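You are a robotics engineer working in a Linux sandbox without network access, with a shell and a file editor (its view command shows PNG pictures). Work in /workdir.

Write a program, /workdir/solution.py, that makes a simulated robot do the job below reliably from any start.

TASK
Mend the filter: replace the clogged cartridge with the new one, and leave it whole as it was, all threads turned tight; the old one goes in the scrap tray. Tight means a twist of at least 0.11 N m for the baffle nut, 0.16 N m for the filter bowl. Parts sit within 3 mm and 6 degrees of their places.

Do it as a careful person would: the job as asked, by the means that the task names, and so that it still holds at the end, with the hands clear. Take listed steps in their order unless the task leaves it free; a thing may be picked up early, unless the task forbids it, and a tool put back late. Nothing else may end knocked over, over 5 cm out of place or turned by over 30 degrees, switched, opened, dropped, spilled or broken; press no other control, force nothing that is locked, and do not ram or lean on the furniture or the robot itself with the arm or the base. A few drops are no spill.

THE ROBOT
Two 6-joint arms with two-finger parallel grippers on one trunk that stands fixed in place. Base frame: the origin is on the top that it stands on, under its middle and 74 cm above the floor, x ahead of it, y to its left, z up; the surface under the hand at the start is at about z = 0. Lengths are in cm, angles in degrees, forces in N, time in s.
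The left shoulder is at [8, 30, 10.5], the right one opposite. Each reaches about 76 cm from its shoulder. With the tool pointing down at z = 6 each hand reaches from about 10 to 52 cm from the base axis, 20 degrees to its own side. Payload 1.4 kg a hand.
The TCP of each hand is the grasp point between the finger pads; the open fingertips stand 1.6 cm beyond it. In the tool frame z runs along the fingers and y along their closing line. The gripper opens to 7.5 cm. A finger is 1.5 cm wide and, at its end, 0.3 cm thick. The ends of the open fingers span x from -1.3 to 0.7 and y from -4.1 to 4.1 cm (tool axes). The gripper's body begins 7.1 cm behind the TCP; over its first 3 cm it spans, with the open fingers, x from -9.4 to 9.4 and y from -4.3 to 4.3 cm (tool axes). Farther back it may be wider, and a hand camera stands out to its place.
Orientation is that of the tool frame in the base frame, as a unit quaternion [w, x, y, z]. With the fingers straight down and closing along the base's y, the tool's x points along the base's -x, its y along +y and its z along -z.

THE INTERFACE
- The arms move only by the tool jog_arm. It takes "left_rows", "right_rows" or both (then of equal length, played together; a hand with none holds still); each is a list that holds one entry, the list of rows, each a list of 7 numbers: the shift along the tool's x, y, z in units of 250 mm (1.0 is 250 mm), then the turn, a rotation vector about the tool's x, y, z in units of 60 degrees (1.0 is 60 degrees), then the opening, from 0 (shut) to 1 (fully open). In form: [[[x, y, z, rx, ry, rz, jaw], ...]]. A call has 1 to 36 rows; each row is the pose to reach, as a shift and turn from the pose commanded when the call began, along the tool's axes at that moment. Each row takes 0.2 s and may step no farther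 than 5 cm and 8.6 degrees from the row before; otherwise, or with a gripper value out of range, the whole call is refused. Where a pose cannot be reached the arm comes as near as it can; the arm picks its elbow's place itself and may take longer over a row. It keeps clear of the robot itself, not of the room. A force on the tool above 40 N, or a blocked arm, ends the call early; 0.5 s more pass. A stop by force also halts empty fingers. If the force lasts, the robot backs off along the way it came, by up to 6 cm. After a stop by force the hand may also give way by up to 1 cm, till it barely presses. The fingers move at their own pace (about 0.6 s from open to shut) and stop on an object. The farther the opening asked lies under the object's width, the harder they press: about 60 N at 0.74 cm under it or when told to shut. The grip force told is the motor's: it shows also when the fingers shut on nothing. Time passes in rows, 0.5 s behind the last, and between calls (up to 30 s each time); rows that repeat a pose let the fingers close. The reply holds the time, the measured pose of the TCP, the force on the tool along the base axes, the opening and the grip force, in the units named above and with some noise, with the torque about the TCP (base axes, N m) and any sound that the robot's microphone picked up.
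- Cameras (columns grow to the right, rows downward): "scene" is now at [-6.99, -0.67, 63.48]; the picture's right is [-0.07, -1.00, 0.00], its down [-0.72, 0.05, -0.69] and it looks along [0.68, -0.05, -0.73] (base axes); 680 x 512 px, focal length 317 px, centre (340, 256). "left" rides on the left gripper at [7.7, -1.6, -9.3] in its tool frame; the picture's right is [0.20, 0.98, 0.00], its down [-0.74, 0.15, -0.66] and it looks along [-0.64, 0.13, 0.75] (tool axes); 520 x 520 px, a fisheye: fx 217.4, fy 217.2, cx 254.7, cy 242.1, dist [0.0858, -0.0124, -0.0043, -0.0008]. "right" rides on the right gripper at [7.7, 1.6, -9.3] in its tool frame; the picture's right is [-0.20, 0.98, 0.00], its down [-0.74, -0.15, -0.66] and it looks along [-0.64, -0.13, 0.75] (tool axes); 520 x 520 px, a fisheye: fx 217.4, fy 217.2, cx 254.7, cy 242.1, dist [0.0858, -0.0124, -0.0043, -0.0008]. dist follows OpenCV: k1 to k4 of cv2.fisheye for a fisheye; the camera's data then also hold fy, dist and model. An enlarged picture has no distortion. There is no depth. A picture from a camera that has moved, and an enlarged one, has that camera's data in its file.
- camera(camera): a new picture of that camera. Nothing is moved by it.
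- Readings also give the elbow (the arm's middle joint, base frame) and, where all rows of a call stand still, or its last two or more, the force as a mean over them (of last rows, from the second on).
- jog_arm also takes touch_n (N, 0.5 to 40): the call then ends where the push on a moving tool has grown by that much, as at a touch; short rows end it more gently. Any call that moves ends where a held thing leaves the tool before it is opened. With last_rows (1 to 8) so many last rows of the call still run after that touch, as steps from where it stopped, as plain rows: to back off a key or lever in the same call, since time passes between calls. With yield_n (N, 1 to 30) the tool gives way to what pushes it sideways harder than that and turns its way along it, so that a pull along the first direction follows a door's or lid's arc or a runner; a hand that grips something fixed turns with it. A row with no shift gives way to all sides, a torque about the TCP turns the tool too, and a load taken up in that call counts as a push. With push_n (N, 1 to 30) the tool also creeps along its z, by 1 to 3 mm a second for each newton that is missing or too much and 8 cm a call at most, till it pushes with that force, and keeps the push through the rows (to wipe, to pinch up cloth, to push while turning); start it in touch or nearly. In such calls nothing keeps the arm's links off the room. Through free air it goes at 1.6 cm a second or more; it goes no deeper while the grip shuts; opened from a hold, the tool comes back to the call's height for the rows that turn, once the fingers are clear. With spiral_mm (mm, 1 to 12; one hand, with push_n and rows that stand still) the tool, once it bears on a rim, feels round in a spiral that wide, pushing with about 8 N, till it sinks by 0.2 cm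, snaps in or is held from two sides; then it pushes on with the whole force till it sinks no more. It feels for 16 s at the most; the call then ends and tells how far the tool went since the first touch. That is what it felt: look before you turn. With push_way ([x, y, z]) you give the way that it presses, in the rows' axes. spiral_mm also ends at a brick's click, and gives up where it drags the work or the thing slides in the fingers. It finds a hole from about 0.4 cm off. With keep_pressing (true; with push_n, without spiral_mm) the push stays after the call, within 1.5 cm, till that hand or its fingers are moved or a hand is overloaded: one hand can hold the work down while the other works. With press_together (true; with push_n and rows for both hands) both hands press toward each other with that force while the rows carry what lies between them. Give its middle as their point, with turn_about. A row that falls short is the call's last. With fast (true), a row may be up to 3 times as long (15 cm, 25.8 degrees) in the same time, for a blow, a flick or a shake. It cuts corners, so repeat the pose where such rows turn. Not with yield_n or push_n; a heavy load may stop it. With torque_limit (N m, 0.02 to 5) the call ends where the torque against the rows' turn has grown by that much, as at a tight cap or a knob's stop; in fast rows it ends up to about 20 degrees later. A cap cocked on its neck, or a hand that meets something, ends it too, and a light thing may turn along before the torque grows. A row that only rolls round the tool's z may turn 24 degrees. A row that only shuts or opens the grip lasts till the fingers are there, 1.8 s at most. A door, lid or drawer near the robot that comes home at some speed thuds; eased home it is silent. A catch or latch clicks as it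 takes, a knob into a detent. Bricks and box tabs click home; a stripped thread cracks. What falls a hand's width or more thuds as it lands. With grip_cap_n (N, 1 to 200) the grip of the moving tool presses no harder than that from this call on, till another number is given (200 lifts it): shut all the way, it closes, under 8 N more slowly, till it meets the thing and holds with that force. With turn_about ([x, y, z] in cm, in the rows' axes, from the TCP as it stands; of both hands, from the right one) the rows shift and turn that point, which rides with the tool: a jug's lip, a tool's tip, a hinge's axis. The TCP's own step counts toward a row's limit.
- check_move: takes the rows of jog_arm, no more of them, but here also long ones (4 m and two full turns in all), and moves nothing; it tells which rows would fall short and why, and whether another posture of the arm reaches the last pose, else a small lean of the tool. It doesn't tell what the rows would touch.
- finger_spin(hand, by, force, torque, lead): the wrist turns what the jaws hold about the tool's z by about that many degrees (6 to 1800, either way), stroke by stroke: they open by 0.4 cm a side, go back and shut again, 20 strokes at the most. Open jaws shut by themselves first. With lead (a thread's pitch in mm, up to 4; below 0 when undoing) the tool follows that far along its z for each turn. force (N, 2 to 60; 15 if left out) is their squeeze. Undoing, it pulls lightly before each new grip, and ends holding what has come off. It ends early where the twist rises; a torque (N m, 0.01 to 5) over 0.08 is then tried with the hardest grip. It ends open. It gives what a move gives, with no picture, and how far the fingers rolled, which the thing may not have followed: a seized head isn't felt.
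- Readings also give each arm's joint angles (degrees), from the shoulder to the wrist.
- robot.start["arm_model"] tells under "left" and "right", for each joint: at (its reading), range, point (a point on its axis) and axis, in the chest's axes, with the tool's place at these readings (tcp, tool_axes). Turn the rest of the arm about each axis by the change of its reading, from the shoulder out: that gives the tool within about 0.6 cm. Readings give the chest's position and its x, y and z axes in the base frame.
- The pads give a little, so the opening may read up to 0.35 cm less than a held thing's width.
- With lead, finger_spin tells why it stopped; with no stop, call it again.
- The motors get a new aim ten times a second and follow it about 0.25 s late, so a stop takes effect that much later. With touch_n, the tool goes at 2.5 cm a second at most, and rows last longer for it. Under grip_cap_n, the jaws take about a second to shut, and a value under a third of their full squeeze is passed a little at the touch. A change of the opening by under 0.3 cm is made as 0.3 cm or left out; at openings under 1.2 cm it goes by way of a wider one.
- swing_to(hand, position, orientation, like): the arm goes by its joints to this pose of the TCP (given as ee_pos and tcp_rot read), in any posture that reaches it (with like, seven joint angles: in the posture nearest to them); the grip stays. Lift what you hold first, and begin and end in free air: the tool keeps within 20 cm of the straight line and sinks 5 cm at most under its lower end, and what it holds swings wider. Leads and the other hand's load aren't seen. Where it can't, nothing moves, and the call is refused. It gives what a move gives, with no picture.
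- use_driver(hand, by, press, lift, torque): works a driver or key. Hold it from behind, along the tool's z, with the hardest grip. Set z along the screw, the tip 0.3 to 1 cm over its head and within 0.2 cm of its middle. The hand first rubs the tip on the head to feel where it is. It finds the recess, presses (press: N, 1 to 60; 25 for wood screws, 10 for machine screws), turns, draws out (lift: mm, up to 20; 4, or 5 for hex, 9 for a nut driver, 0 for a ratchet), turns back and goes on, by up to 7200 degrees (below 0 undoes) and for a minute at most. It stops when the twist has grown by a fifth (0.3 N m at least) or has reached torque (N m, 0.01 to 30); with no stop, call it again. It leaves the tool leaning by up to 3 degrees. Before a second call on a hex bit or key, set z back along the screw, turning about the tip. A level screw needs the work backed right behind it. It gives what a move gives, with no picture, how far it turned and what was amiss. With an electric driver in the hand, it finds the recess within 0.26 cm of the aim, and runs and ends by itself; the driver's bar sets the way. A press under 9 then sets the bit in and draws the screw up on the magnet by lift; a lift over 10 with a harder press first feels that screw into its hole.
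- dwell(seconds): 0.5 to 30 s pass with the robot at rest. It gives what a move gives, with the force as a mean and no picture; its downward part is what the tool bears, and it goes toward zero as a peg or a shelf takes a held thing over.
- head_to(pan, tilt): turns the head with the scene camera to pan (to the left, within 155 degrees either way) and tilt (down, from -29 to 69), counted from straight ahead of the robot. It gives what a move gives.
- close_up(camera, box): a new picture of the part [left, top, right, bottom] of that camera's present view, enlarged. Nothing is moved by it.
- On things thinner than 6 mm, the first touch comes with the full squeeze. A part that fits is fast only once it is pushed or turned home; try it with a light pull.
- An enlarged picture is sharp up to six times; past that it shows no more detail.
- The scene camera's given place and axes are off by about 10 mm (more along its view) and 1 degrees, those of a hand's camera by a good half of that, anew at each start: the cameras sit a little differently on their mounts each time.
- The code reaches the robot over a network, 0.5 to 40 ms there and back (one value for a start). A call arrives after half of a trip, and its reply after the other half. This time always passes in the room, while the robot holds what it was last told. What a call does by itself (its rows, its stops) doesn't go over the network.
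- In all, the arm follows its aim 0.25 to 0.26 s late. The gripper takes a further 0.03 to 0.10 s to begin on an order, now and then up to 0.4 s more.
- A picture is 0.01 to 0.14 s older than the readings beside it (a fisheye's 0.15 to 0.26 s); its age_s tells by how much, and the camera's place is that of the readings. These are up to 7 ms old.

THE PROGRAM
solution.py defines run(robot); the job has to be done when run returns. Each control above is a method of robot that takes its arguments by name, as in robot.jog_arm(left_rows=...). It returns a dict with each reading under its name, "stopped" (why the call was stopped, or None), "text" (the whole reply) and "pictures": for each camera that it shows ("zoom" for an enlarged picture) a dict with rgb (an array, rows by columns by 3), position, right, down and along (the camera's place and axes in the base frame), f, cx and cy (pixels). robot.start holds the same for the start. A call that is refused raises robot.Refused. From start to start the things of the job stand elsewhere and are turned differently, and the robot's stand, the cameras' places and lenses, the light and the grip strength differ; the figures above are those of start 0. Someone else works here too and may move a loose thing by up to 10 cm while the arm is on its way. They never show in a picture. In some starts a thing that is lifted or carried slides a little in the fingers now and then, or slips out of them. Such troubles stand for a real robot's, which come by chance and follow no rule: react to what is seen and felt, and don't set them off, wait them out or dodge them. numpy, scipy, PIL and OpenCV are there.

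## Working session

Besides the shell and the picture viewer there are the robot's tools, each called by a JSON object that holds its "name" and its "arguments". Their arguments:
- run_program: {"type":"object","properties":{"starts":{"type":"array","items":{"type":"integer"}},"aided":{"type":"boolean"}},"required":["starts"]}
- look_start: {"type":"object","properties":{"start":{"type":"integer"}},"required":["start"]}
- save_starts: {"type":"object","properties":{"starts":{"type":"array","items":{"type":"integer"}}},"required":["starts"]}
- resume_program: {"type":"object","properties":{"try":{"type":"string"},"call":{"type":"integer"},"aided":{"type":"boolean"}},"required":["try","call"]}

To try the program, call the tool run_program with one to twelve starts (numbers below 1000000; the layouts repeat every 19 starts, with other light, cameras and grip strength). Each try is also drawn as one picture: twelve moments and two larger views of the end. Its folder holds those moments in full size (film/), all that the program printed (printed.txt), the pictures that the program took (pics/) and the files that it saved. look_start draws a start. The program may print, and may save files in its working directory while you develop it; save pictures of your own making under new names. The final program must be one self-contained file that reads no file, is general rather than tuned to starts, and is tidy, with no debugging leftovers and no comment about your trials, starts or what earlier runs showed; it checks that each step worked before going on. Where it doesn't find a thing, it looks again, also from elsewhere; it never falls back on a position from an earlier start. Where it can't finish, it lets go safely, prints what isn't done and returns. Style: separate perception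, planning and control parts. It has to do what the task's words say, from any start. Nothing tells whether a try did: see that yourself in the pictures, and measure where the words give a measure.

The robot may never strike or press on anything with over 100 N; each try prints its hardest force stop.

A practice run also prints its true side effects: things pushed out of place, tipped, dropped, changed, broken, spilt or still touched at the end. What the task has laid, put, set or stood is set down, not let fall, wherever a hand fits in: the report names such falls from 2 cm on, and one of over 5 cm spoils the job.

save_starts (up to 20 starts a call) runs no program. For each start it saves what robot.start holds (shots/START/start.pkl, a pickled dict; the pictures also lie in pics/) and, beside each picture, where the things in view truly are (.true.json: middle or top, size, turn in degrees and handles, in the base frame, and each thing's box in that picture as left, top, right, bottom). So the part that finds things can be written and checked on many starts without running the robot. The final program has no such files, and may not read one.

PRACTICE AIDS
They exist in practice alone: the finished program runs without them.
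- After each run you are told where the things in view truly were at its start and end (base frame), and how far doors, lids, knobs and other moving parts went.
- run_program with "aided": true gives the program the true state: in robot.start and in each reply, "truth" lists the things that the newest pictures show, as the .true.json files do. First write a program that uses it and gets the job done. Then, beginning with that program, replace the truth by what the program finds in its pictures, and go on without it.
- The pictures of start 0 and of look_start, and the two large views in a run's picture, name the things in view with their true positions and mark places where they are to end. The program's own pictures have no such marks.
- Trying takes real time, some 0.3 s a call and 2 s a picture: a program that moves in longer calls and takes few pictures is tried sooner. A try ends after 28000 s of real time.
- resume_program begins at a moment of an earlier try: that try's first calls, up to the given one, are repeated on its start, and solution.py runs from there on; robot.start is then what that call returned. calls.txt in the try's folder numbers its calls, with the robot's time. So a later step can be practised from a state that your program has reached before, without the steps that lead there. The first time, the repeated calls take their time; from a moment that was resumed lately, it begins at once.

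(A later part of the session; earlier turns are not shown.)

{"name": "run_program", "arguments": {"starts": [19,20,21,22,23,24,25,26,31,32,33,36], "aided": true}}

```text
start 19: the program ran to its end; ended at 1236 s after 618 calls; force stops 0; side effects: none; picture: runs/032_start19/film.png
truly, at the start (base frame, cm): cartridge middle [31.7, -8.8, 2.5], turned -68.0 degrees; baffle nut middle [34.0, -1.0, 9.0], turned -90.0 degrees; filter bowl middle [34.0, -1.0, 9.0], turned -90.0 degrees; bowl guard middle [34.0, -1.0, 7.9], turned -90.0 degrees; scrap tray top [37.8, 9.0, 1.2], turned 4.0 degrees; grey t-shirt middle [30.7, 46.7, 4.4], its own corners (two of the hem, then the upper outer ends) [[31.6, 37.3, 0.4], [28.8, 47.7, 0.2], [43.6, 38.6, 1.2], [24.8, 39.8, 0.1]], the middle of its top edge [34.0, 57.7, 0.4], 12% lying open; scrap tray middle [37.8, 9.0, 2.2], turned 4.0 degrees; yellow cloth middle [26.6, -48.0, 1.7], its own corners [[36.7, -45.4, 0.8], [34.6, -53.5, 0.1], [21.4, -51.5, 0.1], [21.7, -37.9, 0.1]], 29% lying open; filter head middle [34.0, -1.0, 5.2], turned -90.0 degrees; filter leaflet middle [58.8, -4.7, 13.3], turned -90.0 degrees; filter service board middle [34.0, -1.0, 1.0], turned -90.0 degrees
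truly, at the end (base frame, cm): cartridge middle [34.0, -1.0, 6.6], turned -94.0 degrees; baffle nut middle [34.0, -1.1, 9.0], turned 82.0 degrees; filter bowl middle [34.0, -1.1, 9.0], turned 88.0 degrees; bowl guard middle [34.0, -1.1, 7.9], turned -89.0 degrees; clogged cartridge middle [37.7, 9.2, 2.9], turned -105.0 degrees; scrap tray top [37.8, 8.9, 1.2], turned 4.0 degrees; grey t-shirt middle [30.7, 46.7, 4.4], its own corners (two of the hem, then the upper outer ends) [[31.6, 37.3, 0.4], [28.8, 47.7, 0.2], [43.6, 38.6, 1.2], [24.8, 39.8, 0.1]], the middle of its top edge [34.0, 57.7, 0.4], 12% lying open; yellow cloth middle [26.6, -48.0, 1.7], its own corners [[36.7, -45.4, 0.8], [34.6, -53.5, 0.1], [21.4, -51.5, 0.1], [21.7, -37.9, 0.1]], 29% lying open; scrap tray middle [37.8, 8.9, 2.2], turned 4.0 degrees; filter head middle [34.0, -1.1, 5.2], turned -91.0 degrees; filter service board middle [34.0, -1.0, 1.0], turned -90.0 degrees

start 20: the program ran to its end; ended at 1192 s after 588 calls; force stops 0; side effects: none; picture: runs/032_start20/film.png
truly, at the start (base frame, cm): cartridge middle [29.5, 12.0, 2.5], turned -21.0 degrees; baffle nut middle [29.0, 4.0, 9.0], turned -90.0 degrees; filter bowl middle [29.0, 4.0, 9.0], turned -90.0 degrees; bowl guard middle [29.0, 4.0, 7.9], turned -90.0 degrees; scrap tray top [33.5, -13.5, 1.2], turned -90.0 degrees; scrap tray middle [33.5, -13.5, 2.2], turned -90.0 degrees; yellow cloth middle [21.6, -43.0, 1.7], its own corners [[31.7, -40.4, 0.8], [29.6, -48.5, 0.1], [16.4, -46.5, 0.1], [16.7, -32.9, 0.1]], 29% lying open; filter leaflet middle [53.1, 6.9, 13.3], turned -87.0 degrees; grey t-shirt middle [25.7, 51.7, 4.4], its own corners (two of the hem, then the upper outer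 ends) [[26.6, 42.3, 0.4], [23.8, 52.7, 0.2], [38.6, 43.6, 1.2], [19.8, 44.8, 0.1]], the middle of its top edge [29.0, 62.7, 0.4], 12% lying open; filter head middle [29.0, 4.0, 5.2], turned -90.0 degrees; filter service board middle [29.0, 4.0, 1.0], turned -90.0 degrees
truly, at the end (base frame, cm): cartridge middle [29.0, 4.0, 6.6], turned 17.0 degrees; baffle nut middle [29.0, 4.0, 9.0], turned 78.0 degrees; filter bowl middle [29.0, 4.0, 9.0], turned 82.0 degrees; bowl guard middle [29.0, 4.0, 7.9], turned -90.0 degrees; clogged cartridge middle [33.3, -13.5, 2.9], turned -144.0 degrees; scrap tray top [33.5, -13.5, 1.2], turned -90.0 degrees; yellow cloth middle [21.6, -43.0, 1.7], its own corners [[31.7, -40.4, 0.8], [29.6, -48.5, 0.1], [16.4, -46.5, 0.1], [16.7, -32.9, 0.1]], 29% lying open; grey t-shirt middle [25.7, 51.7, 4.4], its own corners (two of the hem, then the upper outer ends) [[26.6, 42.3, 0.4], [23.8, 52.7, 0.2], [38.6, 43.6, 1.2], [19.8, 44.8, 0.1]], the middle of its top edge [29.0, 62.7, 0.4], 12% lying open; scrap tray middle [33.5, -13.5, 2.2], turned -90.0 degrees; filter head middle [29.0, 4.0, 5.2], turned -91.0 degrees; filter leaflet middle [53.1, 6.9, 13.3], turned -87.0 degrees; filter service board middle [29.0, 4.0, 1.0], turned -90.0 degrees

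start 21: the program ran to its end; ended at 1193 s after 598 calls; force stops 0; side effects: none; picture: runs/032_start21/film.png
truly, at the start (base frame, cm): cartridge middle [40.6, 22.6, 2.5], turned -75.0 degrees; baffle nut middle [34.0, 14.0, 9.0], turned -90.0 degrees; filter bowl middle [34.0, 14.0, 9.0], turned -90.0 degrees; bowl guard middle [34.0, 14.0, 7.9], turned -90.0 degrees; clogged cartridge middle [34.0, 14.0, 6.6], turned -90.0 degrees; scrap tray top [38.5, -3.5, 1.2], turned -90.0 degrees; yellow cloth middle [26.6, -33.0, 1.7], its own corners [[36.7, -30.4, 0.8], [34.6, -38.5, 0.1], [21.4, -36.5, 0.1], [21.7, -22.9, 0.1]], 29% lying open; filter head middle [34.0, 14.0, 5.2], turned -90.0 degrees; filter service board middle [34.0, 14.0, 1.0], turned -90.0 degrees; scrap tray middle [38.5, -3.5, 2.2], turned -90.0 degrees; filter leaflet middle [60.6, 9.4, 13.3], turned -91.0 degrees; grey t-shirt middle [30.7, 61.7, 4.4], its own corners (two of the hem, then the upper outer ends) [[31.6, 52.3, 0.4], [28.8, 62.7, 0.2], [43.6, 53.6, 1.2], [24.8, 54.8, 0.1]], the middle of its top edge [34.0, 72.7, 0.4], 12% lying open
truly, at the end (base frame, cm): cartridge middle [34.0, 14.0, 6.6], turned -127.0 degrees; baffle nut middle [34.0, 14.0, 9.0], turned -114.0 degrees; filter bowl middle [34.0, 14.0, 9.0], turned 82.0 degrees; bowl guard middle [34.0, 14.0, 7.9], turned -89.0 degrees; clogged cartridge middle [38.3, -3.6, 2.9], turned -59.0 degrees; scrap tray top [38.5, -3.5, 1.2], turned -90.0 degrees; yellow cloth middle [26.6, -33.0, 1.7], its own corners [[36.7, -30.4, 0.8], [34.6, -38.5, 0.1], [21.4, -36.5, 0.1], [21.7, -22.9, 0.1]], 29% lying open; grey t-shirt middle [30.7, 61.7, 4.4], its own corners (two of the hem,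 then the upper outer ends) [[31.6, 52.3, 0.4], [28.8, 62.7, 0.2], [43.6, 53.6, 1.2], [24.8, 54.8, 0.1]], the middle of its top edge [34.0, 72.7, 0.4], 12% lying open; filter head middle [34.0, 14.0, 5.2], turned -91.0 degrees; filter service board middle [34.0, 14.0, 1.0], turned -90.0 degrees; scrap tray middle [38.5, -3.5, 2.2], turned -90.0 degrees; filter leaflet middle [60.6, 9.4, 13.3], turned -91.0 degrees

start 22: the program ran to its end; ended at 1262 s after 635 calls; force stops 0; side effects: none; picture: runs/032_start22/film.png
truly, at the start (base frame, cm): cartridge middle [36.1, 12.8, 2.5], turned -68.0 degrees; baffle nut middle [34.0, 4.0, 9.0], turned -90.0 degrees; filter bowl middle [34.0, 4.0, 9.0], turned -90.0 degrees; bowl guard middle [34.0, 4.0, 7.9], turned -90.0 degrees; scrap tray top [38.5, -13.5, 1.2], turned -90.0 degrees; scrap tray middle [38.5, -13.5, 2.2], turned -90.0 degrees; yellow cloth middle [26.6, -43.0, 1.7], its own corners [[36.7, -40.4, 0.8], [34.6, -48.5, 0.1], [21.4, -46.5, 0.1], [21.7, -32.9, 0.1]], 29% lying open; grey t-shirt middle [30.7, 51.7, 4.4], its own corners (two of the hem, then the upper outer ends) [[31.6, 42.3, 0.4], [28.8, 52.7, 0.2], [43.6, 43.6, 1.2], [24.8, 44.8, 0.1]], the middle of its top edge [34.0, 62.7, 0.4], 12% lying open; filter head middle [34.0, 4.0, 5.2], turned -90.0 degrees; filter service board middle [34.0, 4.0, 1.0], turned -90.0 degrees; filter leaflet middle [60.2, -1.9, 13.3], turned -95.0 degrees
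truly, at the end (base frame, cm): cartridge middle [34.0, 4.0, 6.6], turned -144.0 degrees; baffle nut middle [34.0, 4.0, 9.0], turned 81.0 degrees; filter bowl middle [34.0, 4.0, 9.0], turned 89.0 degrees; bowl guard middle [34.0, 4.0, 7.9], turned -90.0 degrees; clogged cartridge middle [38.4, -13.5, 2.9], turned -144.0 degrees; scrap tray top [38.5, -13.5, 1.2], turned -90.0 degrees; grey t-shirt middle [30.7, 51.7, 4.4], its own corners (two of the hem, then the upper outer ends) [[31.6, 42.3, 0.4], [28.8, 52.7, 0.2], [43.6, 43.6, 1.2], [24.8, 44.8, 0.1]], the middle of its top edge [34.0, 62.7, 0.4], 12% lying open; yellow cloth middle [26.6, -43.0, 1.7], its own corners [[36.7, -40.4, 0.8], [34.6, -48.5, 0.1], [21.4, -46.5, 0.1], [21.7, -32.9, 0.1]], 29% lying open; scrap tray middle [38.5, -13.5, 2.2], turned -90.0 degrees; filter head middle [34.0, 4.0, 5.2], turned -90.0 degrees; filter service board middle [34.0, 4.0, 1.0], turned -90.0 degrees

start 23: the program ran to its end; ended at 125 s after 73 calls; force stops 0; side effects: filter head tipped; filter head was pushed out of place; picture: runs/032_start23/film.png
truly, at the start (base frame, cm): cartridge middle [29.8, 14.2, 2.5], turned -107.0 degrees; baffle nut middle [34.0, -1.0, 9.0], turned -90.0 degrees; filter bowl middle [34.0, -1.0, 9.0], turned -90.0 degrees; bowl guard middle [34.0, -1.0, 7.9], turned -90.0 degrees; scrap tray top [38.5, -18.5, 1.2], turned -90.0 degrees; scrap tray middle [38.5, -18.5, 2.2], turned -90.0 degrees; grey t-shirt middle [30.7, 46.7, 4.4], its own corners (two of the hem, then the upper outer ends) [[31.6, 37.3, 0.4], [28.8, 47.7, 0.2], [43.6, 38.6, 1.2], [24.8, 39.8, 0.1]], the middle of its top edge [34.0, 57.7, 0.4], 12% lying open; yellow cloth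 middle [26.6, -48.0, 1.7], its own corners [[36.7, -45.4, 0.8], [34.6, -53.5, 0.1], [21.4, -51.5, 0.1], [21.7, -37.9, 0.1]], 29% lying open; filter leaflet middle [60.0, -6.9, 13.3], turned -86.0 degrees; filter head middle [34.0, -1.0, 5.2], turned -90.0 degrees; filter service board middle [34.0, -1.0, 1.0], turned -90.0 degrees
truly, at the end (base frame, cm): cartridge middle [29.8, 14.2, 2.5], turned -107.0 degrees; filter bowl middle [42.9, -1.3, 3.4], turned -93.0 degrees; bowl guard middle [47.4, -1.6, 3.7], turned -86.0 degrees; scrap tray top [38.5, -18.5, 1.2], turned -90.0 degrees; grey t-shirt middle [30.7, 46.7, 4.4], its own corners (two of the hem, then the upper outer ends) [[31.6, 37.3, 0.4], [28.8, 47.7, 0.2], [43.6, 38.6, 1.2], [24.8, 39.8, 0.1]], the middle of its top edge [34.0, 57.7, 0.4], 12% lying open; filter head middle [39.1, -1.2, 4.2], turned -93.0 degrees; scrap tray middle [38.5, -18.5, 2.2], turned -90.0 degrees; filter service board middle [34.0, -1.0, 1.0], turned -90.0 degrees; filter leaflet middle [60.0, -6.9, 13.3], turned -86.0 degrees; yellow cloth middle [26.6, -48.0, 1.7], its own corners [[36.7, -45.4, 0.8], [34.6, -53.5, 0.1], [21.4, -51.5, 0.1], [21.7, -37.9, 0.1]], 29% lying open; folded grey t-shirt middle [15.4, 73.1, 2.9], turned -89.0 degrees; folded grey t-shirt middle [15.9, 73.7, 1.0], turned -91.0 degrees
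SETBACK the bowl guard slipped out of the fingers t93
SETBACK lost bowl guard t93
TROUBLE the bowl guard is not to be found t124

start 24: the program ran to its end; ended at 1171 s after 588 calls; force stops 0; side effects: none; picture: runs/032_start24/film.png
truly, at the start (base frame, cm): cartridge middle [30.3, 26.2, 2.5], turned 45.0 degrees; baffle nut middle [34.0, 14.0, 9.0], turned -90.0 degrees; filter bowl middle [34.0, 14.0, 9.0], turned -90.0 degrees; bowl guard middle [34.0, 14.0, 7.9], turned -90.0 degrees; clogged cartridge middle [34.0, 14.0, 6.6], turned -90.0 degrees; scrap tray top [38.5, -3.5, 1.2], turned -90.0 degrees; yellow cloth middle [26.6, -33.0, 1.7], its own corners [[36.7, -30.4, 0.8], [34.6, -38.5, 0.1], [21.4, -36.5, 0.1], [21.7, -22.9, 0.1]], 29% lying open; filter head middle [34.0, 14.0, 5.2], turned -90.0 degrees; filter service board middle [34.0, 14.0, 1.0], turned -90.0 degrees; filter leaflet middle [58.2, 7.7, 13.3], turned -93.0 degrees; scrap tray middle [38.5, -3.5, 2.2], turned -90.0 degrees; grey t-shirt middle [30.7, 61.7, 4.4], its own corners (two of the hem, then the upper outer ends) [[31.6, 52.3, 0.4], [28.8, 62.7, 0.2], [43.6, 53.6, 1.2], [24.8, 54.8, 0.1]], the middle of its top edge [34.0, 72.7, 0.4], 12% lying open
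truly, at the end (base frame, cm): cartridge middle [34.1, 14.0, 6.6], turned 35.0 degrees; baffle nut middle [34.0, 14.0, 9.0], turned 74.0 degrees; filter bowl middle [34.0, 14.0, 9.0], turned 88.0 degrees; bowl guard middle [34.0, 14.0, 7.9], turned -89.0 degrees; clogged cartridge middle [38.5, -3.5, 2.9], turned -60.0 degrees; scrap tray top [38.5, -3.5, 1.2], turned -90.0 degrees; yellow cloth middle [26.6, -33.0, 1.7], its own corners [[36.7, -30.4, 0.8], [34.6, -38.5, 0.1], [21.4, -36.5, 0.1], [21.7, -22.9, 0.1]], 29% lying open; grey t-shirt middle [30.7, 61.7, 4.4], its own corners (two of the hem, then the upper outer ends) [[31.6, 52.3, 0.4], [28.8, 62.7, 0.2], [43.6, 53.6, 1.2], [24.8, 54.8, 0.1]], the middle of its top edge [34.0, 72.7, 0.4], 12% lying open; filter head middle [34.0, 14.0, 5.2], turned -90.0 degrees; filter service board middle [34.0, 14.0, 1.0], turned -90.0 degrees; scrap tray middle [38.5, -3.5, 2.2], turned -90.0 degrees; filter leaflet middle [58.2, 7.7, 13.3], turned -93.0 degrees

start 25: the program ran to its end; ended at 1222 s after 619 calls; force stops 0; side effects: none; picture: runs/032_start25/film.png
truly, at the start (base frame, cm): cartridge middle [36.8, 20.2, 2.5], turned -144.0 degrees; baffle nut middle [34.0, 4.0, 9.0], turned -90.0 degrees; filter bowl middle [34.0, 4.0, 9.0], turned -90.0 degrees; bowl guard middle [34.0, 4.0, 7.9], turned -90.0 degrees; scrap tray top [38.5, -13.5, 1.2], turned -90.0 degrees; scrap tray middle [38.5, -13.5, 2.2], turned -90.0 degrees; yellow cloth middle [26.6, -43.0, 1.7], its own corners [[36.7, -40.4, 0.8], [34.6, -48.5, 0.1], [21.4, -46.5, 0.1], [21.7, -32.9, 0.1]], 29% lying open; grey t-shirt middle [30.7, 51.7, 4.4], its own corners (two of the hem, then the upper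 outer ends) [[31.6, 42.3, 0.4], [28.8, 52.7, 0.2], [43.6, 43.6, 1.2], [24.8, 44.8, 0.1]], the middle of its top edge [34.0, 62.7, 0.4], 12% lying open; filter head middle [34.0, 4.0, 5.2], turned -90.0 degrees; filter service board middle [34.0, 4.0, 1.0], turned -90.0 degrees; filter leaflet middle [56.6, -0.9, 13.3], turned -89.0 degrees
truly, at the end (base frame, cm): cartridge middle [34.0, 3.9, 6.6], turned -169.0 degrees; baffle nut middle [34.0, 4.0, 9.0], turned -25.0 degrees; filter bowl middle [34.0, 4.0, 9.0], turned 98.0 degrees; bowl guard middle [34.0, 4.0, 7.9], turned -88.0 degrees; clogged cartridge middle [38.3, -13.4, 2.9], turned -130.0 degrees; scrap tray top [38.5, -13.5, 1.2], turned -90.0 degrees; grey t-shirt middle [30.7, 51.7, 4.4], its own corners (two of the hem, then the upper outer ends) [[31.6, 42.3, 0.4], [28.8, 52.7, 0.2], [43.6, 43.6, 1.2], [24.8, 44.8, 0.1]], the middle of its top edge [34.0, 62.7, 0.4], 12% lying open; yellow cloth middle [26.6, -43.0, 1.7], its own corners [[36.7, -40.4, 0.8], [34.6, -48.5, 0.1], [21.4, -46.5, 0.1], [21.7, -32.9, 0.1]], 29% lying open; scrap tray middle [38.5, -13.5, 2.2], turned -90.0 degrees; filter head middle [34.0, 4.0, 5.2], turned -91.0 degrees; filter service board middle [34.0, 4.0, 1.0], turned -90.0 degrees
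SETBACK the bowl guard does not come out of its catch t70

start 26: the program ran to its end; ended at 1182 s after 591 calls; force stops 0; side effects: none; picture: runs/032_start26/film.png
truly, at the start (base frame, cm): cartridge middle [26.5, 16.0, 2.5], turned 137.0 degrees; baffle nut middle [29.0, 4.0, 9.0], turned -90.0 degrees; filter bowl middle [29.0, 4.0, 9.0], turned -90.0 degrees; bowl guard middle [29.0, 4.0, 7.9], turned -90.0 degrees; scrap tray top [33.5, -13.5, 1.2], turned -90.0 degrees; scrap tray middle [33.5, -13.5, 2.2], turned -90.0 degrees; yellow cloth middle [21.6, -43.0, 1.7], its own corners [[31.7, -40.4, 0.8], [29.6, -48.5, 0.1], [16.4, -46.5, 0.1], [16.7, -32.9, 0.1]], 29% lying open; filter leaflet middle [51.5, -4.9, 13.3], turned -90.0 degrees; grey t-shirt middle [25.7, 51.7, 4.4], its own corners (two of the hem, then the upper outer ends) [[26.6, 42.3, 0.4], [23.8, 52.7, 0.2], [38.6, 43.6, 1.2], [19.8, 44.8, 0.1]], the middle of its top edge [29.0, 62.7, 0.4], 12% lying open; filter head middle [29.0, 4.0, 5.2], turned -90.0 degrees; filter service board middle [29.0, 4.0, 1.0], turned -90.0 degrees
truly, at the end (base frame, cm): cartridge middle [29.0, 3.9, 6.6], turned 124.0 degrees; baffle nut middle [29.0, 4.0, 9.0], turned -21.0 degrees; filter bowl middle [29.0, 4.0, 9.0], turned 81.0 degrees; bowl guard middle [29.0, 4.0, 7.9], turned -91.0 degrees; clogged cartridge middle [33.4, -13.5, 2.9], turned -146.0 degrees; scrap tray top [33.5, -13.5, 1.2], turned -90.0 degrees; grey t-shirt middle [25.7, 51.7, 4.4], its own corners (two of the hem, then the upper outer ends) [[26.6, 42.3, 0.4], [23.8, 52.7, 0.2], [38.6, 43.6, 1.2], [19.8, 44.8, 0.1]], the middle of its top edge [29.0, 62.7, 0.4], 12% lying open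; yellow cloth middle [21.6, -43.0, 1.7], its own corners [[31.7, -40.4, 0.8], [29.6, -48.5, 0.1], [16.4, -46.5, 0.1], [16.7, -32.9, 0.1]], 29% lying open; scrap tray middle [33.5, -13.5, 2.2], turned -90.0 degrees; filter leaflet middle [51.5, -4.9, 13.3], turned -90.0 degrees; filter head middle [29.0, 4.0, 5.2], turned -91.0 degrees; filter service board middle [29.0, 4.0, 1.0], turned -90.0 degrees

start 31: the program ran to its end; ended at 1199 s after 619 calls; force stops 0; side effects: none; picture: runs/032_start31/film.png
truly, at the start (base frame, cm): cartridge middle [29.0, 6.7, 2.5], turned -6.0 degrees; baffle nut middle [34.0, 14.0, 9.0], turned -90.0 degrees; filter bowl middle [34.0, 14.0, 9.0], turned -90.0 degrees; bowl guard middle [34.0, 14.0, 7.9], turned -90.0 degrees; clogged cartridge middle [34.0, 14.0, 6.6], turned -90.0 degrees; scrap tray top [38.5, -3.5, 1.2], turned -90.0 degrees; yellow cloth middle [26.6, -33.0, 1.7], its own corners [[36.7, -30.4, 0.8], [34.6, -38.5, 0.1], [21.4, -36.5, 0.1], [21.7, -22.9, 0.1]], 29% lying open; filter head middle [34.0, 14.0, 5.2], turned -90.0 degrees; filter service board middle [34.0, 14.0, 1.0], turned -90.0 degrees; filter leaflet middle [59.9, 19.2, 13.3], turned -96.0 degrees; scrap tray middle [38.5, -3.5, 2.2], turned -90.0 degrees; grey t-shirt middle [30.7, 61.7, 4.4], its own corners (two of the hem, then the upper outer ends) [[31.6, 52.3, 0.4], [28.8, 62.7, 0.2], [43.6, 53.6, 1.2], [24.8, 54.8, 0.1]], the middle of its top edge [34.0, 72.7, 0.4], 12% lying open
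truly, at the end (base frame, cm): cartridge middle [34.0, 13.9, 6.6], turned 53.0 degrees; baffle nut middle [34.0, 14.0, 9.0], turned 160.0 degrees; filter bowl middle [34.0, 14.0, 9.0], turned 85.0 degrees; bowl guard middle [34.0, 14.0, 7.9], turned -88.0 degrees; clogged cartridge middle [38.3, -3.7, 2.9], turned -67.0 degrees; scrap tray top [38.5, -3.5, 1.2], turned -90.0 degrees; yellow cloth middle [26.6, -33.0, 1.7], its own corners [[36.7, -30.4, 0.8], [34.6, -38.5, 0.1], [21.4, -36.5, 0.1], [21.7, -22.9, 0.1]], 29% lying open; grey t-shirt middle [30.7, 61.7, 4.4], its own corners (two of the hem, then the upper outer ends) [[31.6, 52.3, 0.4], [28.8, 62.7, 0.2], [43.6, 53.6, 1.2], [24.8, 54.8, 0.1]], the middle of its top edge [34.0, 72.7, 0.4], 12% lying open; filter head middle [34.0, 14.0, 5.2], turned -91.0 degrees; filter service board middle [34.0, 14.0, 1.0], turned -90.0 degrees; filter leaflet middle [59.9, 19.2, 13.3], turned -96.0 degrees; scrap tray middle [38.5, -3.5, 2.2], turned -90.0 degrees

start 32: the program ran to its end; ended at 1195 s after 607 calls; force stops 0; side effects: none; picture: runs/032_start32/film.png
truly, at the start (base frame, cm): cartridge middle [33.3, 21.4, 2.5], turned 28.0 degrees; baffle nut middle [34.0, 14.0, 9.0], turned -90.0 degrees; filter bowl middle [34.0, 14.0, 9.0], turned -90.0 degrees; bowl guard middle [34.0, 14.0, 7.9], turned -90.0 degrees; clogged cartridge middle [34.0, 14.0, 6.6], turned -90.0 degrees; scrap tray top [38.5, -3.5, 1.2], turned -90.0 degrees; yellow cloth middle [26.6, -33.0, 1.7], its own corners [[36.7, -30.4, 0.8], [34.6, -38.5, 0.1], [21.4, -36.5, 0.1], [21.7, -22.9, 0.1]], 29% lying open; filter head middle [34.0, 14.0, 5.2], turned -90.0 degrees; filter service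 board middle [34.0, 14.0, 1.0], turned -90.0 degrees; scrap tray middle [38.5, -3.5, 2.2], turned -90.0 degrees; filter leaflet middle [61.6, 4.3, 13.3], turned -91.0 degrees; grey t-shirt middle [30.7, 61.7, 4.4], its own corners (two of the hem, then the upper outer ends) [[31.6, 52.3, 0.4], [28.8, 62.7, 0.2], [43.6, 53.6, 1.2], [24.8, 54.8, 0.1]], the middle of its top edge [34.0, 72.7, 0.4], 12% lying open
truly, at the end (base frame, cm): cartridge middle [34.1, 14.0, 6.6], turned -89.0 degrees; baffle nut middle [34.0, 14.0, 9.0], turned 67.0 degrees; filter bowl middle [34.0, 14.0, 9.0], turned 80.0 degrees; bowl guard middle [34.0, 14.0, 7.9], turned -84.0 degrees; clogged cartridge middle [38.3, -3.5, 2.9], turned -49.0 degrees; scrap tray top [38.5, -3.5, 1.2], turned -90.0 degrees; yellow cloth middle [26.6, -33.0, 1.7], its own corners [[36.7, -30.4, 0.8], [34.6, -38.5, 0.1], [21.4, -36.5, 0.1], [21.7, -22.9, 0.1]], 29% lying open; grey t-shirt middle [30.7, 61.7, 4.4], its own corners (two of the hem, then the upper outer ends) [[31.6, 52.3, 0.4], [28.8, 62.7, 0.2], [43.6, 53.6, 1.2], [24.8, 54.8, 0.1]], the middle of its top edge [34.0, 72.7, 0.4], 12% lying open; filter head middle [34.0, 14.0, 5.2], turned -91.0 degrees; filter service board middle [34.0, 14.0, 1.0], turned -90.0 degrees; scrap tray middle [38.5, -3.5, 2.2], turned -90.0 degrees

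start 33: the program ran to its end; ended at 1217 s after 633 calls; force stops 0; side effects: none; picture: runs/032_start33/film.png
truly, at the start (base frame, cm): cartridge middle [43.5, 7.4, 2.5], turned 138.0 degrees; baffle nut middle [34.0, 9.0, 9.0], turned -90.0 degrees; filter bowl middle [34.0, 9.0, 9.0], turned -90.0 degrees; bowl guard middle [34.0, 9.0, 7.9], turned -90.0 degrees; clogged cartridge middle [34.0, 9.0, 6.6], turned -90.0 degrees; scrap tray top [38.5, -8.5, 1.2], turned -90.0 degrees; yellow cloth middle [26.6, -38.0, 1.7], its own corners [[36.7, -35.4, 0.8], [34.6, -43.5, 0.1], [21.4, -41.5, 0.1], [21.7, -27.9, 0.1]], 29% lying open; filter head middle [34.0, 9.0, 5.2], turned -90.0 degrees; scrap tray middle [38.5, -8.5, 2.2], turned -90.0 degrees; filter service board middle [34.0, 9.0, 1.0], turned -90.0 degrees; filter leaflet middle [59.4, 10.3, 13.3], turned -90.0 degrees; grey t-shirt middle [30.7, 56.7, 4.4], its own corners (two of the hem, then the upper outer ends) [[31.6, 47.3, 0.4], [28.8, 57.7, 0.2], [43.6, 48.6, 1.2], [24.8, 49.8, 0.1]], the middle of its top edge [34.0, 67.7, 0.4], 12% lying open
truly, at the end (base frame, cm): cartridge middle [34.1, 8.9, 6.6], turned 77.0 degrees; baffle nut middle [34.0, 9.0, 9.0], turned 58.0 degrees; filter bowl middle [34.0, 9.0, 9.0], turned 76.0 degrees; bowl guard middle [34.0, 9.0, 7.9], turned -88.0 degrees; clogged cartridge middle [38.5, -8.5, 2.9], turned -74.0 degrees; scrap tray top [38.5, -8.5, 1.2], turned -90.0 degrees; yellow cloth middle [26.6, -38.0, 1.7], its own corners [[36.7, -35.4, 0.8], [34.6, -43.5, 0.1], [21.4, -41.5, 0.1], [21.7, -27.9, 0.1]], 29% lying open; grey t-shirt middle [30.7, 56.7, 4.4], its own corners (two of the hem, then the upper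 outer ends) [[31.6, 47.3, 0.4], [28.8, 57.7, 0.2], [43.6, 48.6, 1.2], [24.8, 49.8, 0.1]], the middle of its top edge [34.0, 67.7, 0.4], 12% lying open; filter head middle [34.0, 9.0, 5.2], turned -91.0 degrees; filter service board middle [34.0, 9.0, 1.0], turned -90.0 degrees; scrap tray middle [38.5, -8.5, 2.2], turned -90.0 degrees; filter leaflet middle [59.4, 10.3, 13.3], turned -90.0 degrees

start 36: the program ran to its end; ended at 1126 s after 556 calls; force stops 0; side effects: none; picture: runs/032_start36/film.png
truly, at the start (base frame, cm): cartridge middle [33.9, 24.3, 2.5], turned -145.0 degrees; baffle nut middle [29.0, 14.0, 9.0], turned -90.0 degrees; filter bowl middle [29.0, 14.0, 9.0], turned -90.0 degrees; bowl guard middle [29.0, 14.0, 7.9], turned -90.0 degrees; clogged cartridge middle [29.0, 14.0, 6.6], turned -90.0 degrees; scrap tray top [33.5, -3.5, 1.2], turned -90.0 degrees; filter leaflet middle [55.3, 15.8, 13.3], turned -84.0 degrees; filter head middle [29.0, 14.0, 5.2], turned -90.0 degrees; yellow cloth middle [21.6, -33.0, 1.7], its own corners [[31.7, -30.4, 0.8], [29.6, -38.5, 0.1], [16.4, -36.5, 0.1], [16.7, -22.9, 0.1]], 29% lying open; filter service board middle [29.0, 14.0, 1.0], turned -90.0 degrees; scrap tray middle [33.5, -3.5, 2.2], turned -90.0 degrees; grey t-shirt middle [25.7, 61.7, 4.4], its own corners (two of the hem, then the upper outer ends) [[26.6, 52.3, 0.4], [23.8, 62.7, 0.2], [38.6, 53.6, 1.2], [19.8, 54.8, 0.1]], the middle of its top edge [29.0, 72.7, 0.4], 12% lying open
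truly, at the end (base frame, cm): cartridge middle [29.1, 14.0, 6.6], turned -171.0 degrees; baffle nut middle [29.0, 14.0, 9.0], turned 74.0 degrees; filter bowl middle [29.0, 14.0, 9.0], turned 78.0 degrees; bowl guard middle [29.0, 14.0, 7.9], turned -90.0 degrees; clogged cartridge middle [33.3, -3.5, 2.9], turned -60.0 degrees; scrap tray top [33.5, -3.5, 1.2], turned -90.0 degrees; yellow cloth middle [21.6, -33.0, 1.7], its own corners [[31.7, -30.4, 0.8], [29.6, -38.5, 0.1], [16.4, -36.5, 0.1], [16.7, -22.9, 0.1]], 29% lying open; filter head middle [29.0, 14.0, 5.2], turned -91.0 degrees; grey t-shirt middle [25.7, 61.7, 4.4], its own corners (two of the hem, then the upper outer ends) [[26.6, 52.3, 0.4], [23.8, 62.7, 0.2], [38.6, 53.6, 1.2], [19.8, 54.8, 0.1]], the middle of its top edge [29.0, 72.7, 0.4], 12% lying open; filter service board middle [29.0, 14.0, 1.0], turned -90.0 degrees; filter leaflet middle [55.3, 15.8, 13.3], turned -84.0 degrees; scrap tray middle [33.5, -3.5, 2.2], turned -90.0 degrees
```

```bash
cd /workdir; wc -l src/*; ls runs | tail -20; cat runs/032_start23/log.txt | cut -c1-220 | head -120
```

```text
  116 src/a_head.py
  218 src/b_view.py
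  202 src/c_part.py
  119 src/d_arm.py
  166 src/d_plan.py
   69 src/dbg.py
  202 src/e_hand.py
  475 src/f_job.py
 1567 total
031_start14
031_start2
031_start3
031_start4
031_start6
031_start7
031_start8
031_start9
032_start19
032_start20
032_start21
032_start22
032_start23
032_start24
032_start25
032_start26
032_start31
032_start32
032_start33
032_start36
   r t2 4 [0.99 -27.91 21.08 y-0 l25 s0] lag [0.14 -0.03 -0.11|0.1 0.2 -0.0] F 0 -0 0.5 Tz 0.02 w 7.49 0 
   r t4 5 [0.84 -28.10 30.02 y-0 l60 s0] lag [-0.24 0.05 0.02|0.2 0.1 -0.2] F 1 -1 1.8 Tz 0.0 w 7.49 0 
mount [ 0.62 -0.05 -0.86]
   r t7 10 [-12.85 -15.33 17.91 y0 l19 s-0] lag [0.15 -0.33 -0.09|-0.2 -0.5 0.2] F 0 -0 -0.1 Tz -0.03 w 7.49 0 
  fix r [1.31 0.40 0.43|2.5 -3.0 -0.7] sd 0.14
   l t9 4 [0.21 31.64 19.09 y0 l25 s0] lag [-0.06 -0.03 0.05|0.1 0.4 0.1] F 1 0 0.5 Tz 0.01 w 7.49 0 
   l t10 5 [0.13 31.80 29.88 y0 l60 s-0] lag [-0.12 -0.04 -0.12|-0.1 0.1 0.1] F 1 -1 1.2 Tz -0.01 w 7.49 0 
mount [-0.24 -0.94  0.45]
   r t15 17 [-5.89 -35.12 23.00 y-0 l28 s0] lag [-0.07 0.12 0.00|0.1 0.1 -0.3] F -1 1 -1.7 Tz -0.03 w 7.49 0 
   l t18 10 [-12.80 15.09 17.92 y-0 l19 s0] lag [0.20 0.09 -0.08|0.1 -0.6 -0.2] F -1 1 -1.5 Tz -0.06 w 7.49 0 
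  fix l [2.94 1.31 -0.42|4.8 4.0 -1.0] sd 0.18
  SEARCH scrap tray [  4.25 -17.49   0.8 ] score 0.71 ERR [-0.25  0.01 -0.  ] y-90.0 t0
  SEARCH new cartridge [-4.11 15.29  0.8 ] score 0.44 ERR [0.09 0.09 0.  ] y-107.0 t0
STEP take_off bowl guard t18 cpu 1 head (array([0. , 0. , 5.2]), -90.0, 0)
   l t23 18 [-6.89 38.76 23.14 y0 l28 s0] lag [-0.04 0.01 0.14|0.4 0.3 0.1] F -1 -1 -1.6 Tz -0.06 w 7.49 0 
   r t29 23 [1.49 -6.67 19.50 y105 l70 s0] lag [-0.61 -1.04 -0.03|-2.4 -0.5 -4.4] F -2 1 0.1 Tz 0.03 w 3.0 0 right hand out of reach, approached as far as the arm can: row 22 (row 22: joint 4 at its end (1 is at the shou
  fix r [0.55 -1.07 -0.02|0.4 -0.8 -0.8] sd 0.29
  CONFIRM bowl guard [-0.99  0.92  5.  ] score 0.51 ERR [-0.99  0.92  0.  ] y-90.0 t0
   r t30 3 [1.16 -3.03 15.52 y110 l72 s-0] lag [0.09 -0.07 0.02|0.2 -0.1 0.4] F -2 0 -0.1 Tz 0.01 w 3.0 0 
  fix r [0.11 -0.81 -0.29|-0.3 0.6 -0.2] sd 0.29
  CONFIRM bowl guard [-0.13  0.34  5.  ] score 0.53 ERR [-0.13  0.34  0.  ] y-90.0 t0
   r t33 8 [0.11 -0.20 13.68 y110 l73 s-0] lag [0.02 0.07 0.08|0.7 -0.0 0.0] F 3 -1 -0.1 Tz 0.0 w 3.0 0 
  fix r [-0.09 -0.44 -0.10|-0.1 0.1 -0.1] sd 0.34
  CONFIRM bowl guard [-0.07  0.27  5.  ] score 0.48 ERR [-0.07  0.27  0.  ] y-90.0 t0
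   r t34 1 [-0.01 -0.22 13.49 y110 l72 s0] lag [-0.10 0.03 -0.11|-0.3 -0.0 -0.0] F -0 -1 -1.2 Tz -0.02 w 3.0 0 
   r t35 1 [0.12 -0.25 13.68 y110 l72 s-0] lag [0.03 0.01 0.07|-0.3 -0.2 -0.1] F -3 0 -1.1 Tz 0.01 w 3.0 0 
   r t37 1 [0.10 -0.20 13.78 y110 l72 s-0] lag [0.01 0.06 0.17|0.1 -0.0 0.0] F -0 -0 0.3 Tz 0.02 w 0.67 42 
   l t43 25 [-2.36 6.44 17.76 y-70 l58 s0] lag [-0.04 0.07 0.02|-0.2 -0.1 0.3] F -1 1 -1.0 Tz 0.02 w 7.49 0 
  fix l [-0.15 -0.02 -0.66|0.9 2.3 -0.2] sd 0.30
  CONFIRM bowl guard [-0.03  0.06  5.  ] score 0.54 ERR [-0.03  0.06  0.  ] y-90.0 t0
   l t45 2 [-1.47 3.95 13.27 y-71 l58 s0] lag [-0.03 -0.02 0.12|-0.1 -0.5 -0.5] F 0 0 1.2 Tz 0.0 w 7.49 0 
  fix l [0.22 -0.07 0.09|0.1 0.2 -0.1] sd 0.29
  CONFIRM bowl guard [-0.08  0.11  5.  ] score 0.53 ERR [-0.08  0.11  0.  ] y-90.0 t0
   l t48 12 [-0.09 0.01 9.43 y-70 l58 s-0] lag [-0.07 0.00 -0.08|0.1 0.4 0.2] F -2 2 -0.6 Tz -0.03 w 7.49 0 
  fix l [0.13 0.01 0.11|0.2 0.3 -0.1] sd 0.30
  CONFIRM bowl guard [-0.15  0.13  5.  ] score 0.49 ERR [-0.15  0.13  0.  ] y-90.0 t0
   l t50 1 [0.04 -0.03 9.59 y-70 l58 s-0] lag [-0.05 -0.09 -0.01|-0.2 0.3 0.0] F -1 1 1.2 Tz 0.0 w 4.97 53 
   l t51 1 [0.09 -0.05 9.73 y-70 l58 s-0] lag [-0.36 0.52 -1.09|2.0 2.0 0.5] F 1 0 0.0 Tz -0.06 w 4.97 53 
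   r t51 1 [0.15 -0.18 13.70 y110 l72 s0] lag [-0.17 0.50 1.01|2.9 0.7 0.2] F 2 -1 5.1 Tz 0.04 w 0.67 43 
   l t52 1 [0.16 -0.02 9.82 y-70 l58 s-0] lag [-0.48 0.82 -1.76|3.0 2.8 0.8] F 2 -2 -5.8 Tz -0.02 w 4.97 54 
   r t52 1 [0.21 -0.21 13.59 y110 l72 s0] lag [-0.18 0.68 1.42|3.8 0.9 0.2] F 1 -1 8.1 Tz -0.03 w 0.67 43 
   l t53 1 [0.18 -0.02 9.85 y-70 l58 s-0] lag [-0.63 1.05 -2.48|4.5 4.1 0.9] F 1 -1 -8.1 Tz 0.0 w 4.97 53 
   r t53 1 [0.22 -0.19 13.53 y110 l72 s0] lag [-0.24 0.92 1.90|5.4 1.2 0.5] F -1 0 10.9 Tz 0.0 w 0.67 43 
   l t54 1 [0.21 -0.02 9.93 y-70 l58 s-0] lag [-0.77 1.27 -3.06|5.5 5.0 1.2] F -1 -0 -14.6 Tz -0.03 w 4.97 53 
   r t54 1 [0.19 -0.14 13.50 y110 l72 s0] lag [-0.34 1.20 2.35|6.7 1.5 0.7] F -2 -1 12.1 Tz 0.01 w 0.67 43 
   l t55 1 [0.25 -0.21 10.53 y-70 l59 s-0] lag [-0.91 1.33 -3.18|5.7 5.8 0.9] F -1 3 -7.3 Tz 0.01 w 4.97 52 heard: pop !heard: pop
   r t55 1 [0.17 -0.15 13.46 y110 l72 s-0] lag [-0.43 1.43 2.75|8.1 1.6 0.7] F 2 -2 15.2 Tz -0.02 w 0.67 43 heard: pop !heard: pop
PULL 12 True
   l t58 10 [0.05 -0.08 9.76 y-70 l58 s-0] lag [0.01 -0.03 0.17|-0.3 0.2 0.2] F -1 1 1.5 Tz -0.02 w 4.97 52 
   r t58 10 [0.09 -0.10 13.81 y110 l72 s0] lag [-0.03 0.08 0.02|0.1 0.3 0.1] F 2 -1 0.1 Tz 0.03 w 0.67 43 
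   l t59 1 [0.06 -0.07 9.66 y-70 l58 s-0] lag [0.02 -0.03 0.07|-0.1 0.1 0.1] F -0 0 0.4 Tz -0.04 w 7.46 0 
   l t61 5 [-1.91 5.40 17.17 y-69 l58 s-0] lag [0.05 -0.13 -0.20|0.2 0.3 0.4] F 0 -1 -1.0 Tz 0.03 w 7.46 0 
   r t62 1 [0.09 -0.10 13.82 y110 l72 s0] lag [-0.03 0.08 0.03|-0.0 0.3 0.1] F 1 -0 0.1 Tz -0.01 w 2.98 0 
   r t63 5 [1.86 -4.85 17.21 y110 l72 s-0] lag [-0.65 1.47 -2.90|-0.5 -0.8 -0.5] F -2 -1 0.3 Tz 0.0 w 2.98 0 right hand out of reach, approached as far as the arm can: row 4 (row 4: joint 4 at its end (1 is at the should
PLAN bowl guard left lean 28 yaw -46 merit 0.92
   r t69 24 [-5.89 -35.36 22.91 y-0 l28 s0] lag [-0.07 -0.10 -0.09|0.1 0.1 -0.2] F -1 1 -2.4 Tz 0.01 w 2.98 0 
   l t72 10 [-0.31 0.29 16.53 y-46 l28 s-0] lag [-0.11 0.09 0.14|-0.4 0.1 -0.3] F -1 1 -0.6 Tz 0.03 w 7.46 0 
  fix l [-0.03 0.22 0.24|0.2 0.2 0.0] sd 0.22
  CONFIRM bowl guard [0.13 0.1  5.  ] score 0.52 ERR [ 0.13  0.1  -0.1 ] y-90.0 t0
   l t73 1 [-0.29 0.35 16.43 y-46 l28 s0] lag [-0.10 0.14 0.02|0.2 0.0 0.0] F -2 3 -1.2 Tz -0.05 w 7.46 0 
   l t74 1 [-0.16 0.18 16.36 y-46 l28 s0] lag [0.04 -0.02 -0.05|0.3 -0.0 0.1] F -3 3 -1.7 Tz -0.01 w 7.46 0 
   l t78 14 [-0.15 0.19 9.63 y-46 l28 s0] lag [0.04 -0.01 0.01|-0.1 -0.1 0.1] F 0 -1 1.0 Tz 0.0 w 7.46 0 
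  fix l [0.10 -0.08 0.05|0.1 0.1 -0.1] sd 0.22
  CONFIRM bowl guard [0.22 0.12 5.  ] score 0.45 ERR [ 0.22  0.12 -0.1 ] y-90.0 t0
   l t80 1 [-0.13 0.06 9.59 y-46 l28 s-0] lag [0.07 -0.15 -0.04|0.1 0.1 -0.0] F -1 1 -1.1 Tz 0.02 w 7.46 0 
   l t81 1 [-0.19 0.20 9.57 y-46 l28 s-0] lag [0.01 -0.01 -0.06|0.1 0.2 -0.0] F 2 -3 0.7 Tz 0.03 w 7.46 0 
   l t82 1 [-0.27 0.23 9.59 y-45 l28 s-0] lag [-0.07 0.01 -0.04|-0.0 0.2 0.1] F 0 -1 0.3 Tz 0.0 w 4.99 26 
  fix l [0.02 0.28 0.05|-0.1 0.3 -0.1] sd 0.23
   l t84 5 [-0.28 0.35 10.54 y-46 l28 s-0] lag [0.02 0.01 -0.07|0.0 0.1 0.0] F -0 0 -1.8 Tz 0.02 w 4.99 27 
  fix l [0.01 0.11 0.02|0.1 0.2 0.0] sd 0.23
  RISE 0.00 [0.  0.  5.2]
   l t88 11 [-0.31 0.43 19.43 y-45 l28 s-0] lag [-0.02 0.05 0.15|-0.1 -0.2 0.2] F -2 3 -2.2 Tz 0.01 w 4.92 30 
   l t93 15 [5.66 11.29 8.23 y-29 l28 s-0] lag [-0.58 -1.16 1.84|-0.3 0.1 -1.9] F 0 -0 -2.7 Tz 0.05 w 0.0 13 stopped in row 14 (left hand): the held thing left the tool
SETBACK the bowl guard slipped out of the fingers t93
  TRUE bowl guard [13.4 -0.6  3.7] -86.0 78
  TRUE filter bowl [ 8.9 -0.3  3.4] -93.0 103
  TRUE baffle nut [ 8.9 -0.3  3.4] -93.0 103
  TRUE cartridge [-4.2 15.2  2.5] -107.0 0
  TRUE clogged cartridge [ 6.5 -0.2  3.9] -93.0 103
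  TRUE filter head [ 5.1 -0.2  4.2] -93.0 103
  TRUE scrap tray [  4.5 -17.5   2.2] -90.0 0
SETBACK lost bowl guard t93
  TRUE bowl guard [13.4 -0.6  3.7] -86.0 78
  TRUE filter bowl [ 8.9 -0.3  3.4] -93.0 103
  TRUE baffle nut [ 8.9 -0.3  3.4] -93.0 103
  TRUE cartridge [-4.2 15.2  2.5] -107.0 0
  TRUE clogged cartridge [ 6.5 -0.2  3.9] -93.0 103
  TRUE filter head [ 5.1 -0.2  4.2] -93.0 103
  TRUE scrap tray [  4.5 -17.5   2.2] -90.0 0
   l t95 1 [5.66 11.29 8.20 y-29 l28 s-0] lag [0.00 0.00 -0.03|0.0 0.0 0.0] F 0 0 0.4 Tz 0.03 w 7.34 0 
   l t96 5 [5.60 11.22 13.99 y-29 l28 s-0] lag [-0.07 -0.07 -0.00|-0.1 -0.2 0.1] F -1 1 -1.7 Tz 0.0 w 7.34 0 
  fix l [0.18 -0.14 -0.04|-0.1 0.2 0.0] sd 0.42
  SEARCH bowl guard [13.6   0.42  0.  ] score 0.18 ERR [ 0.2   1.02 -0.8 ] y-86.0 t78
   l t103 24 [-6.71 38.89 23.03 y-0 l28 s0] lag [0.14 0.15 0.04|0.2 -0.2 -0.2] F -1 -1 -2.0 Tz -0.01 w 7.34 0 
  SEARCH bowl guard [13.6  -0.59  0.  ] score 0.27 ERR [ 0.2   0.01 -0.8 ] y-86.0 t78
   l t108 21 [-0.02 12.91 19.13 y-31 l28 s-0] lag [-0.01 -0.10 0.11|0.0 0.6 0.1] F -2 1 -1.3 Tz 0.02 w 7.34 0 
  fix l [-0.20 0.00 0.02|-0.0 -0.2 0.0] sd 0.11
  SEARCH bowl guard [13.6   0.47  0.  ] score 0.13 ERR [ 0.2   1.07 -0.8 ] y-86.0 t78
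   l t111 9 [-9.93 12.96 18.90 y-42 l28 s0] lag [0.06 -0.04 -0.09|-0.0 -0.2 -0.1] F 1 -1 0.6 Tz -0.02 w 7.34 0 
  fix l [0.08 0.08 -0.07|-0.1 0.1 0.2] sd 0.15
  SEARCH bowl guard [ 0.    0.   10.59] score 0.16 ERR [-13.4    0.6    9.79] y-86.0 t78
   l t117 20 [-6.92 38.89 22.91 y1 l28 s-0] lag [-0.08 0.17 -0.10|-0.2 -0.2 0.5] F 0 -0 0.6 Tz 0.01 w 7.34 0 
   r t121 18 [-0.12 -12.99 18.93 y28 l28 s0] lag [-0.12 0.00 -0.07|0.2 -0.2 0.0] F -2 -1 -1.3 Tz 0.03 w 2.98 0 
  fix r [-0.06 -0.11 0.07|0.1 -0.2 0.1] sd 0.10
  SEARCH bowl guard [13.6  -1.56  0.  ] score 0.17 ERR [ 0.2  -0.96 -0.8 ] y-86.0 t78
   r t124 9 [-10.00 -12.97 19.09 y38 l28 s-0] lag [0.00 0.03 0.09|-0.1 -0.2 0.4] F 1 1 1.6 Tz 0.01 w 2.98 0 
  fix r [0.06 0.00 -0.06|0.0 0.0 -0.0] sd 0.12
  SEARCH bowl guard [-12.37 -27.05   0.  ] score 0.10 ERR [-25.77 -26.45  -0.8 ] y-86.0 t78
TROUBLE the bowl guard is not to be found t124
  TRUE bowl guard [13.4 -0.6  3.7] -86.0 78
  TRUE filter bowl [ 8.9 -0.3  3.4] -93.0 103
  TRUE cartridge [-4.2 15.2  2.5] -107.0 0
  TRUE filter head [ 5.1 -0.2  4.2] -93.0 103
  TRUE scrap tray [  4.5 -17.5   2.2] -90.0 0
```

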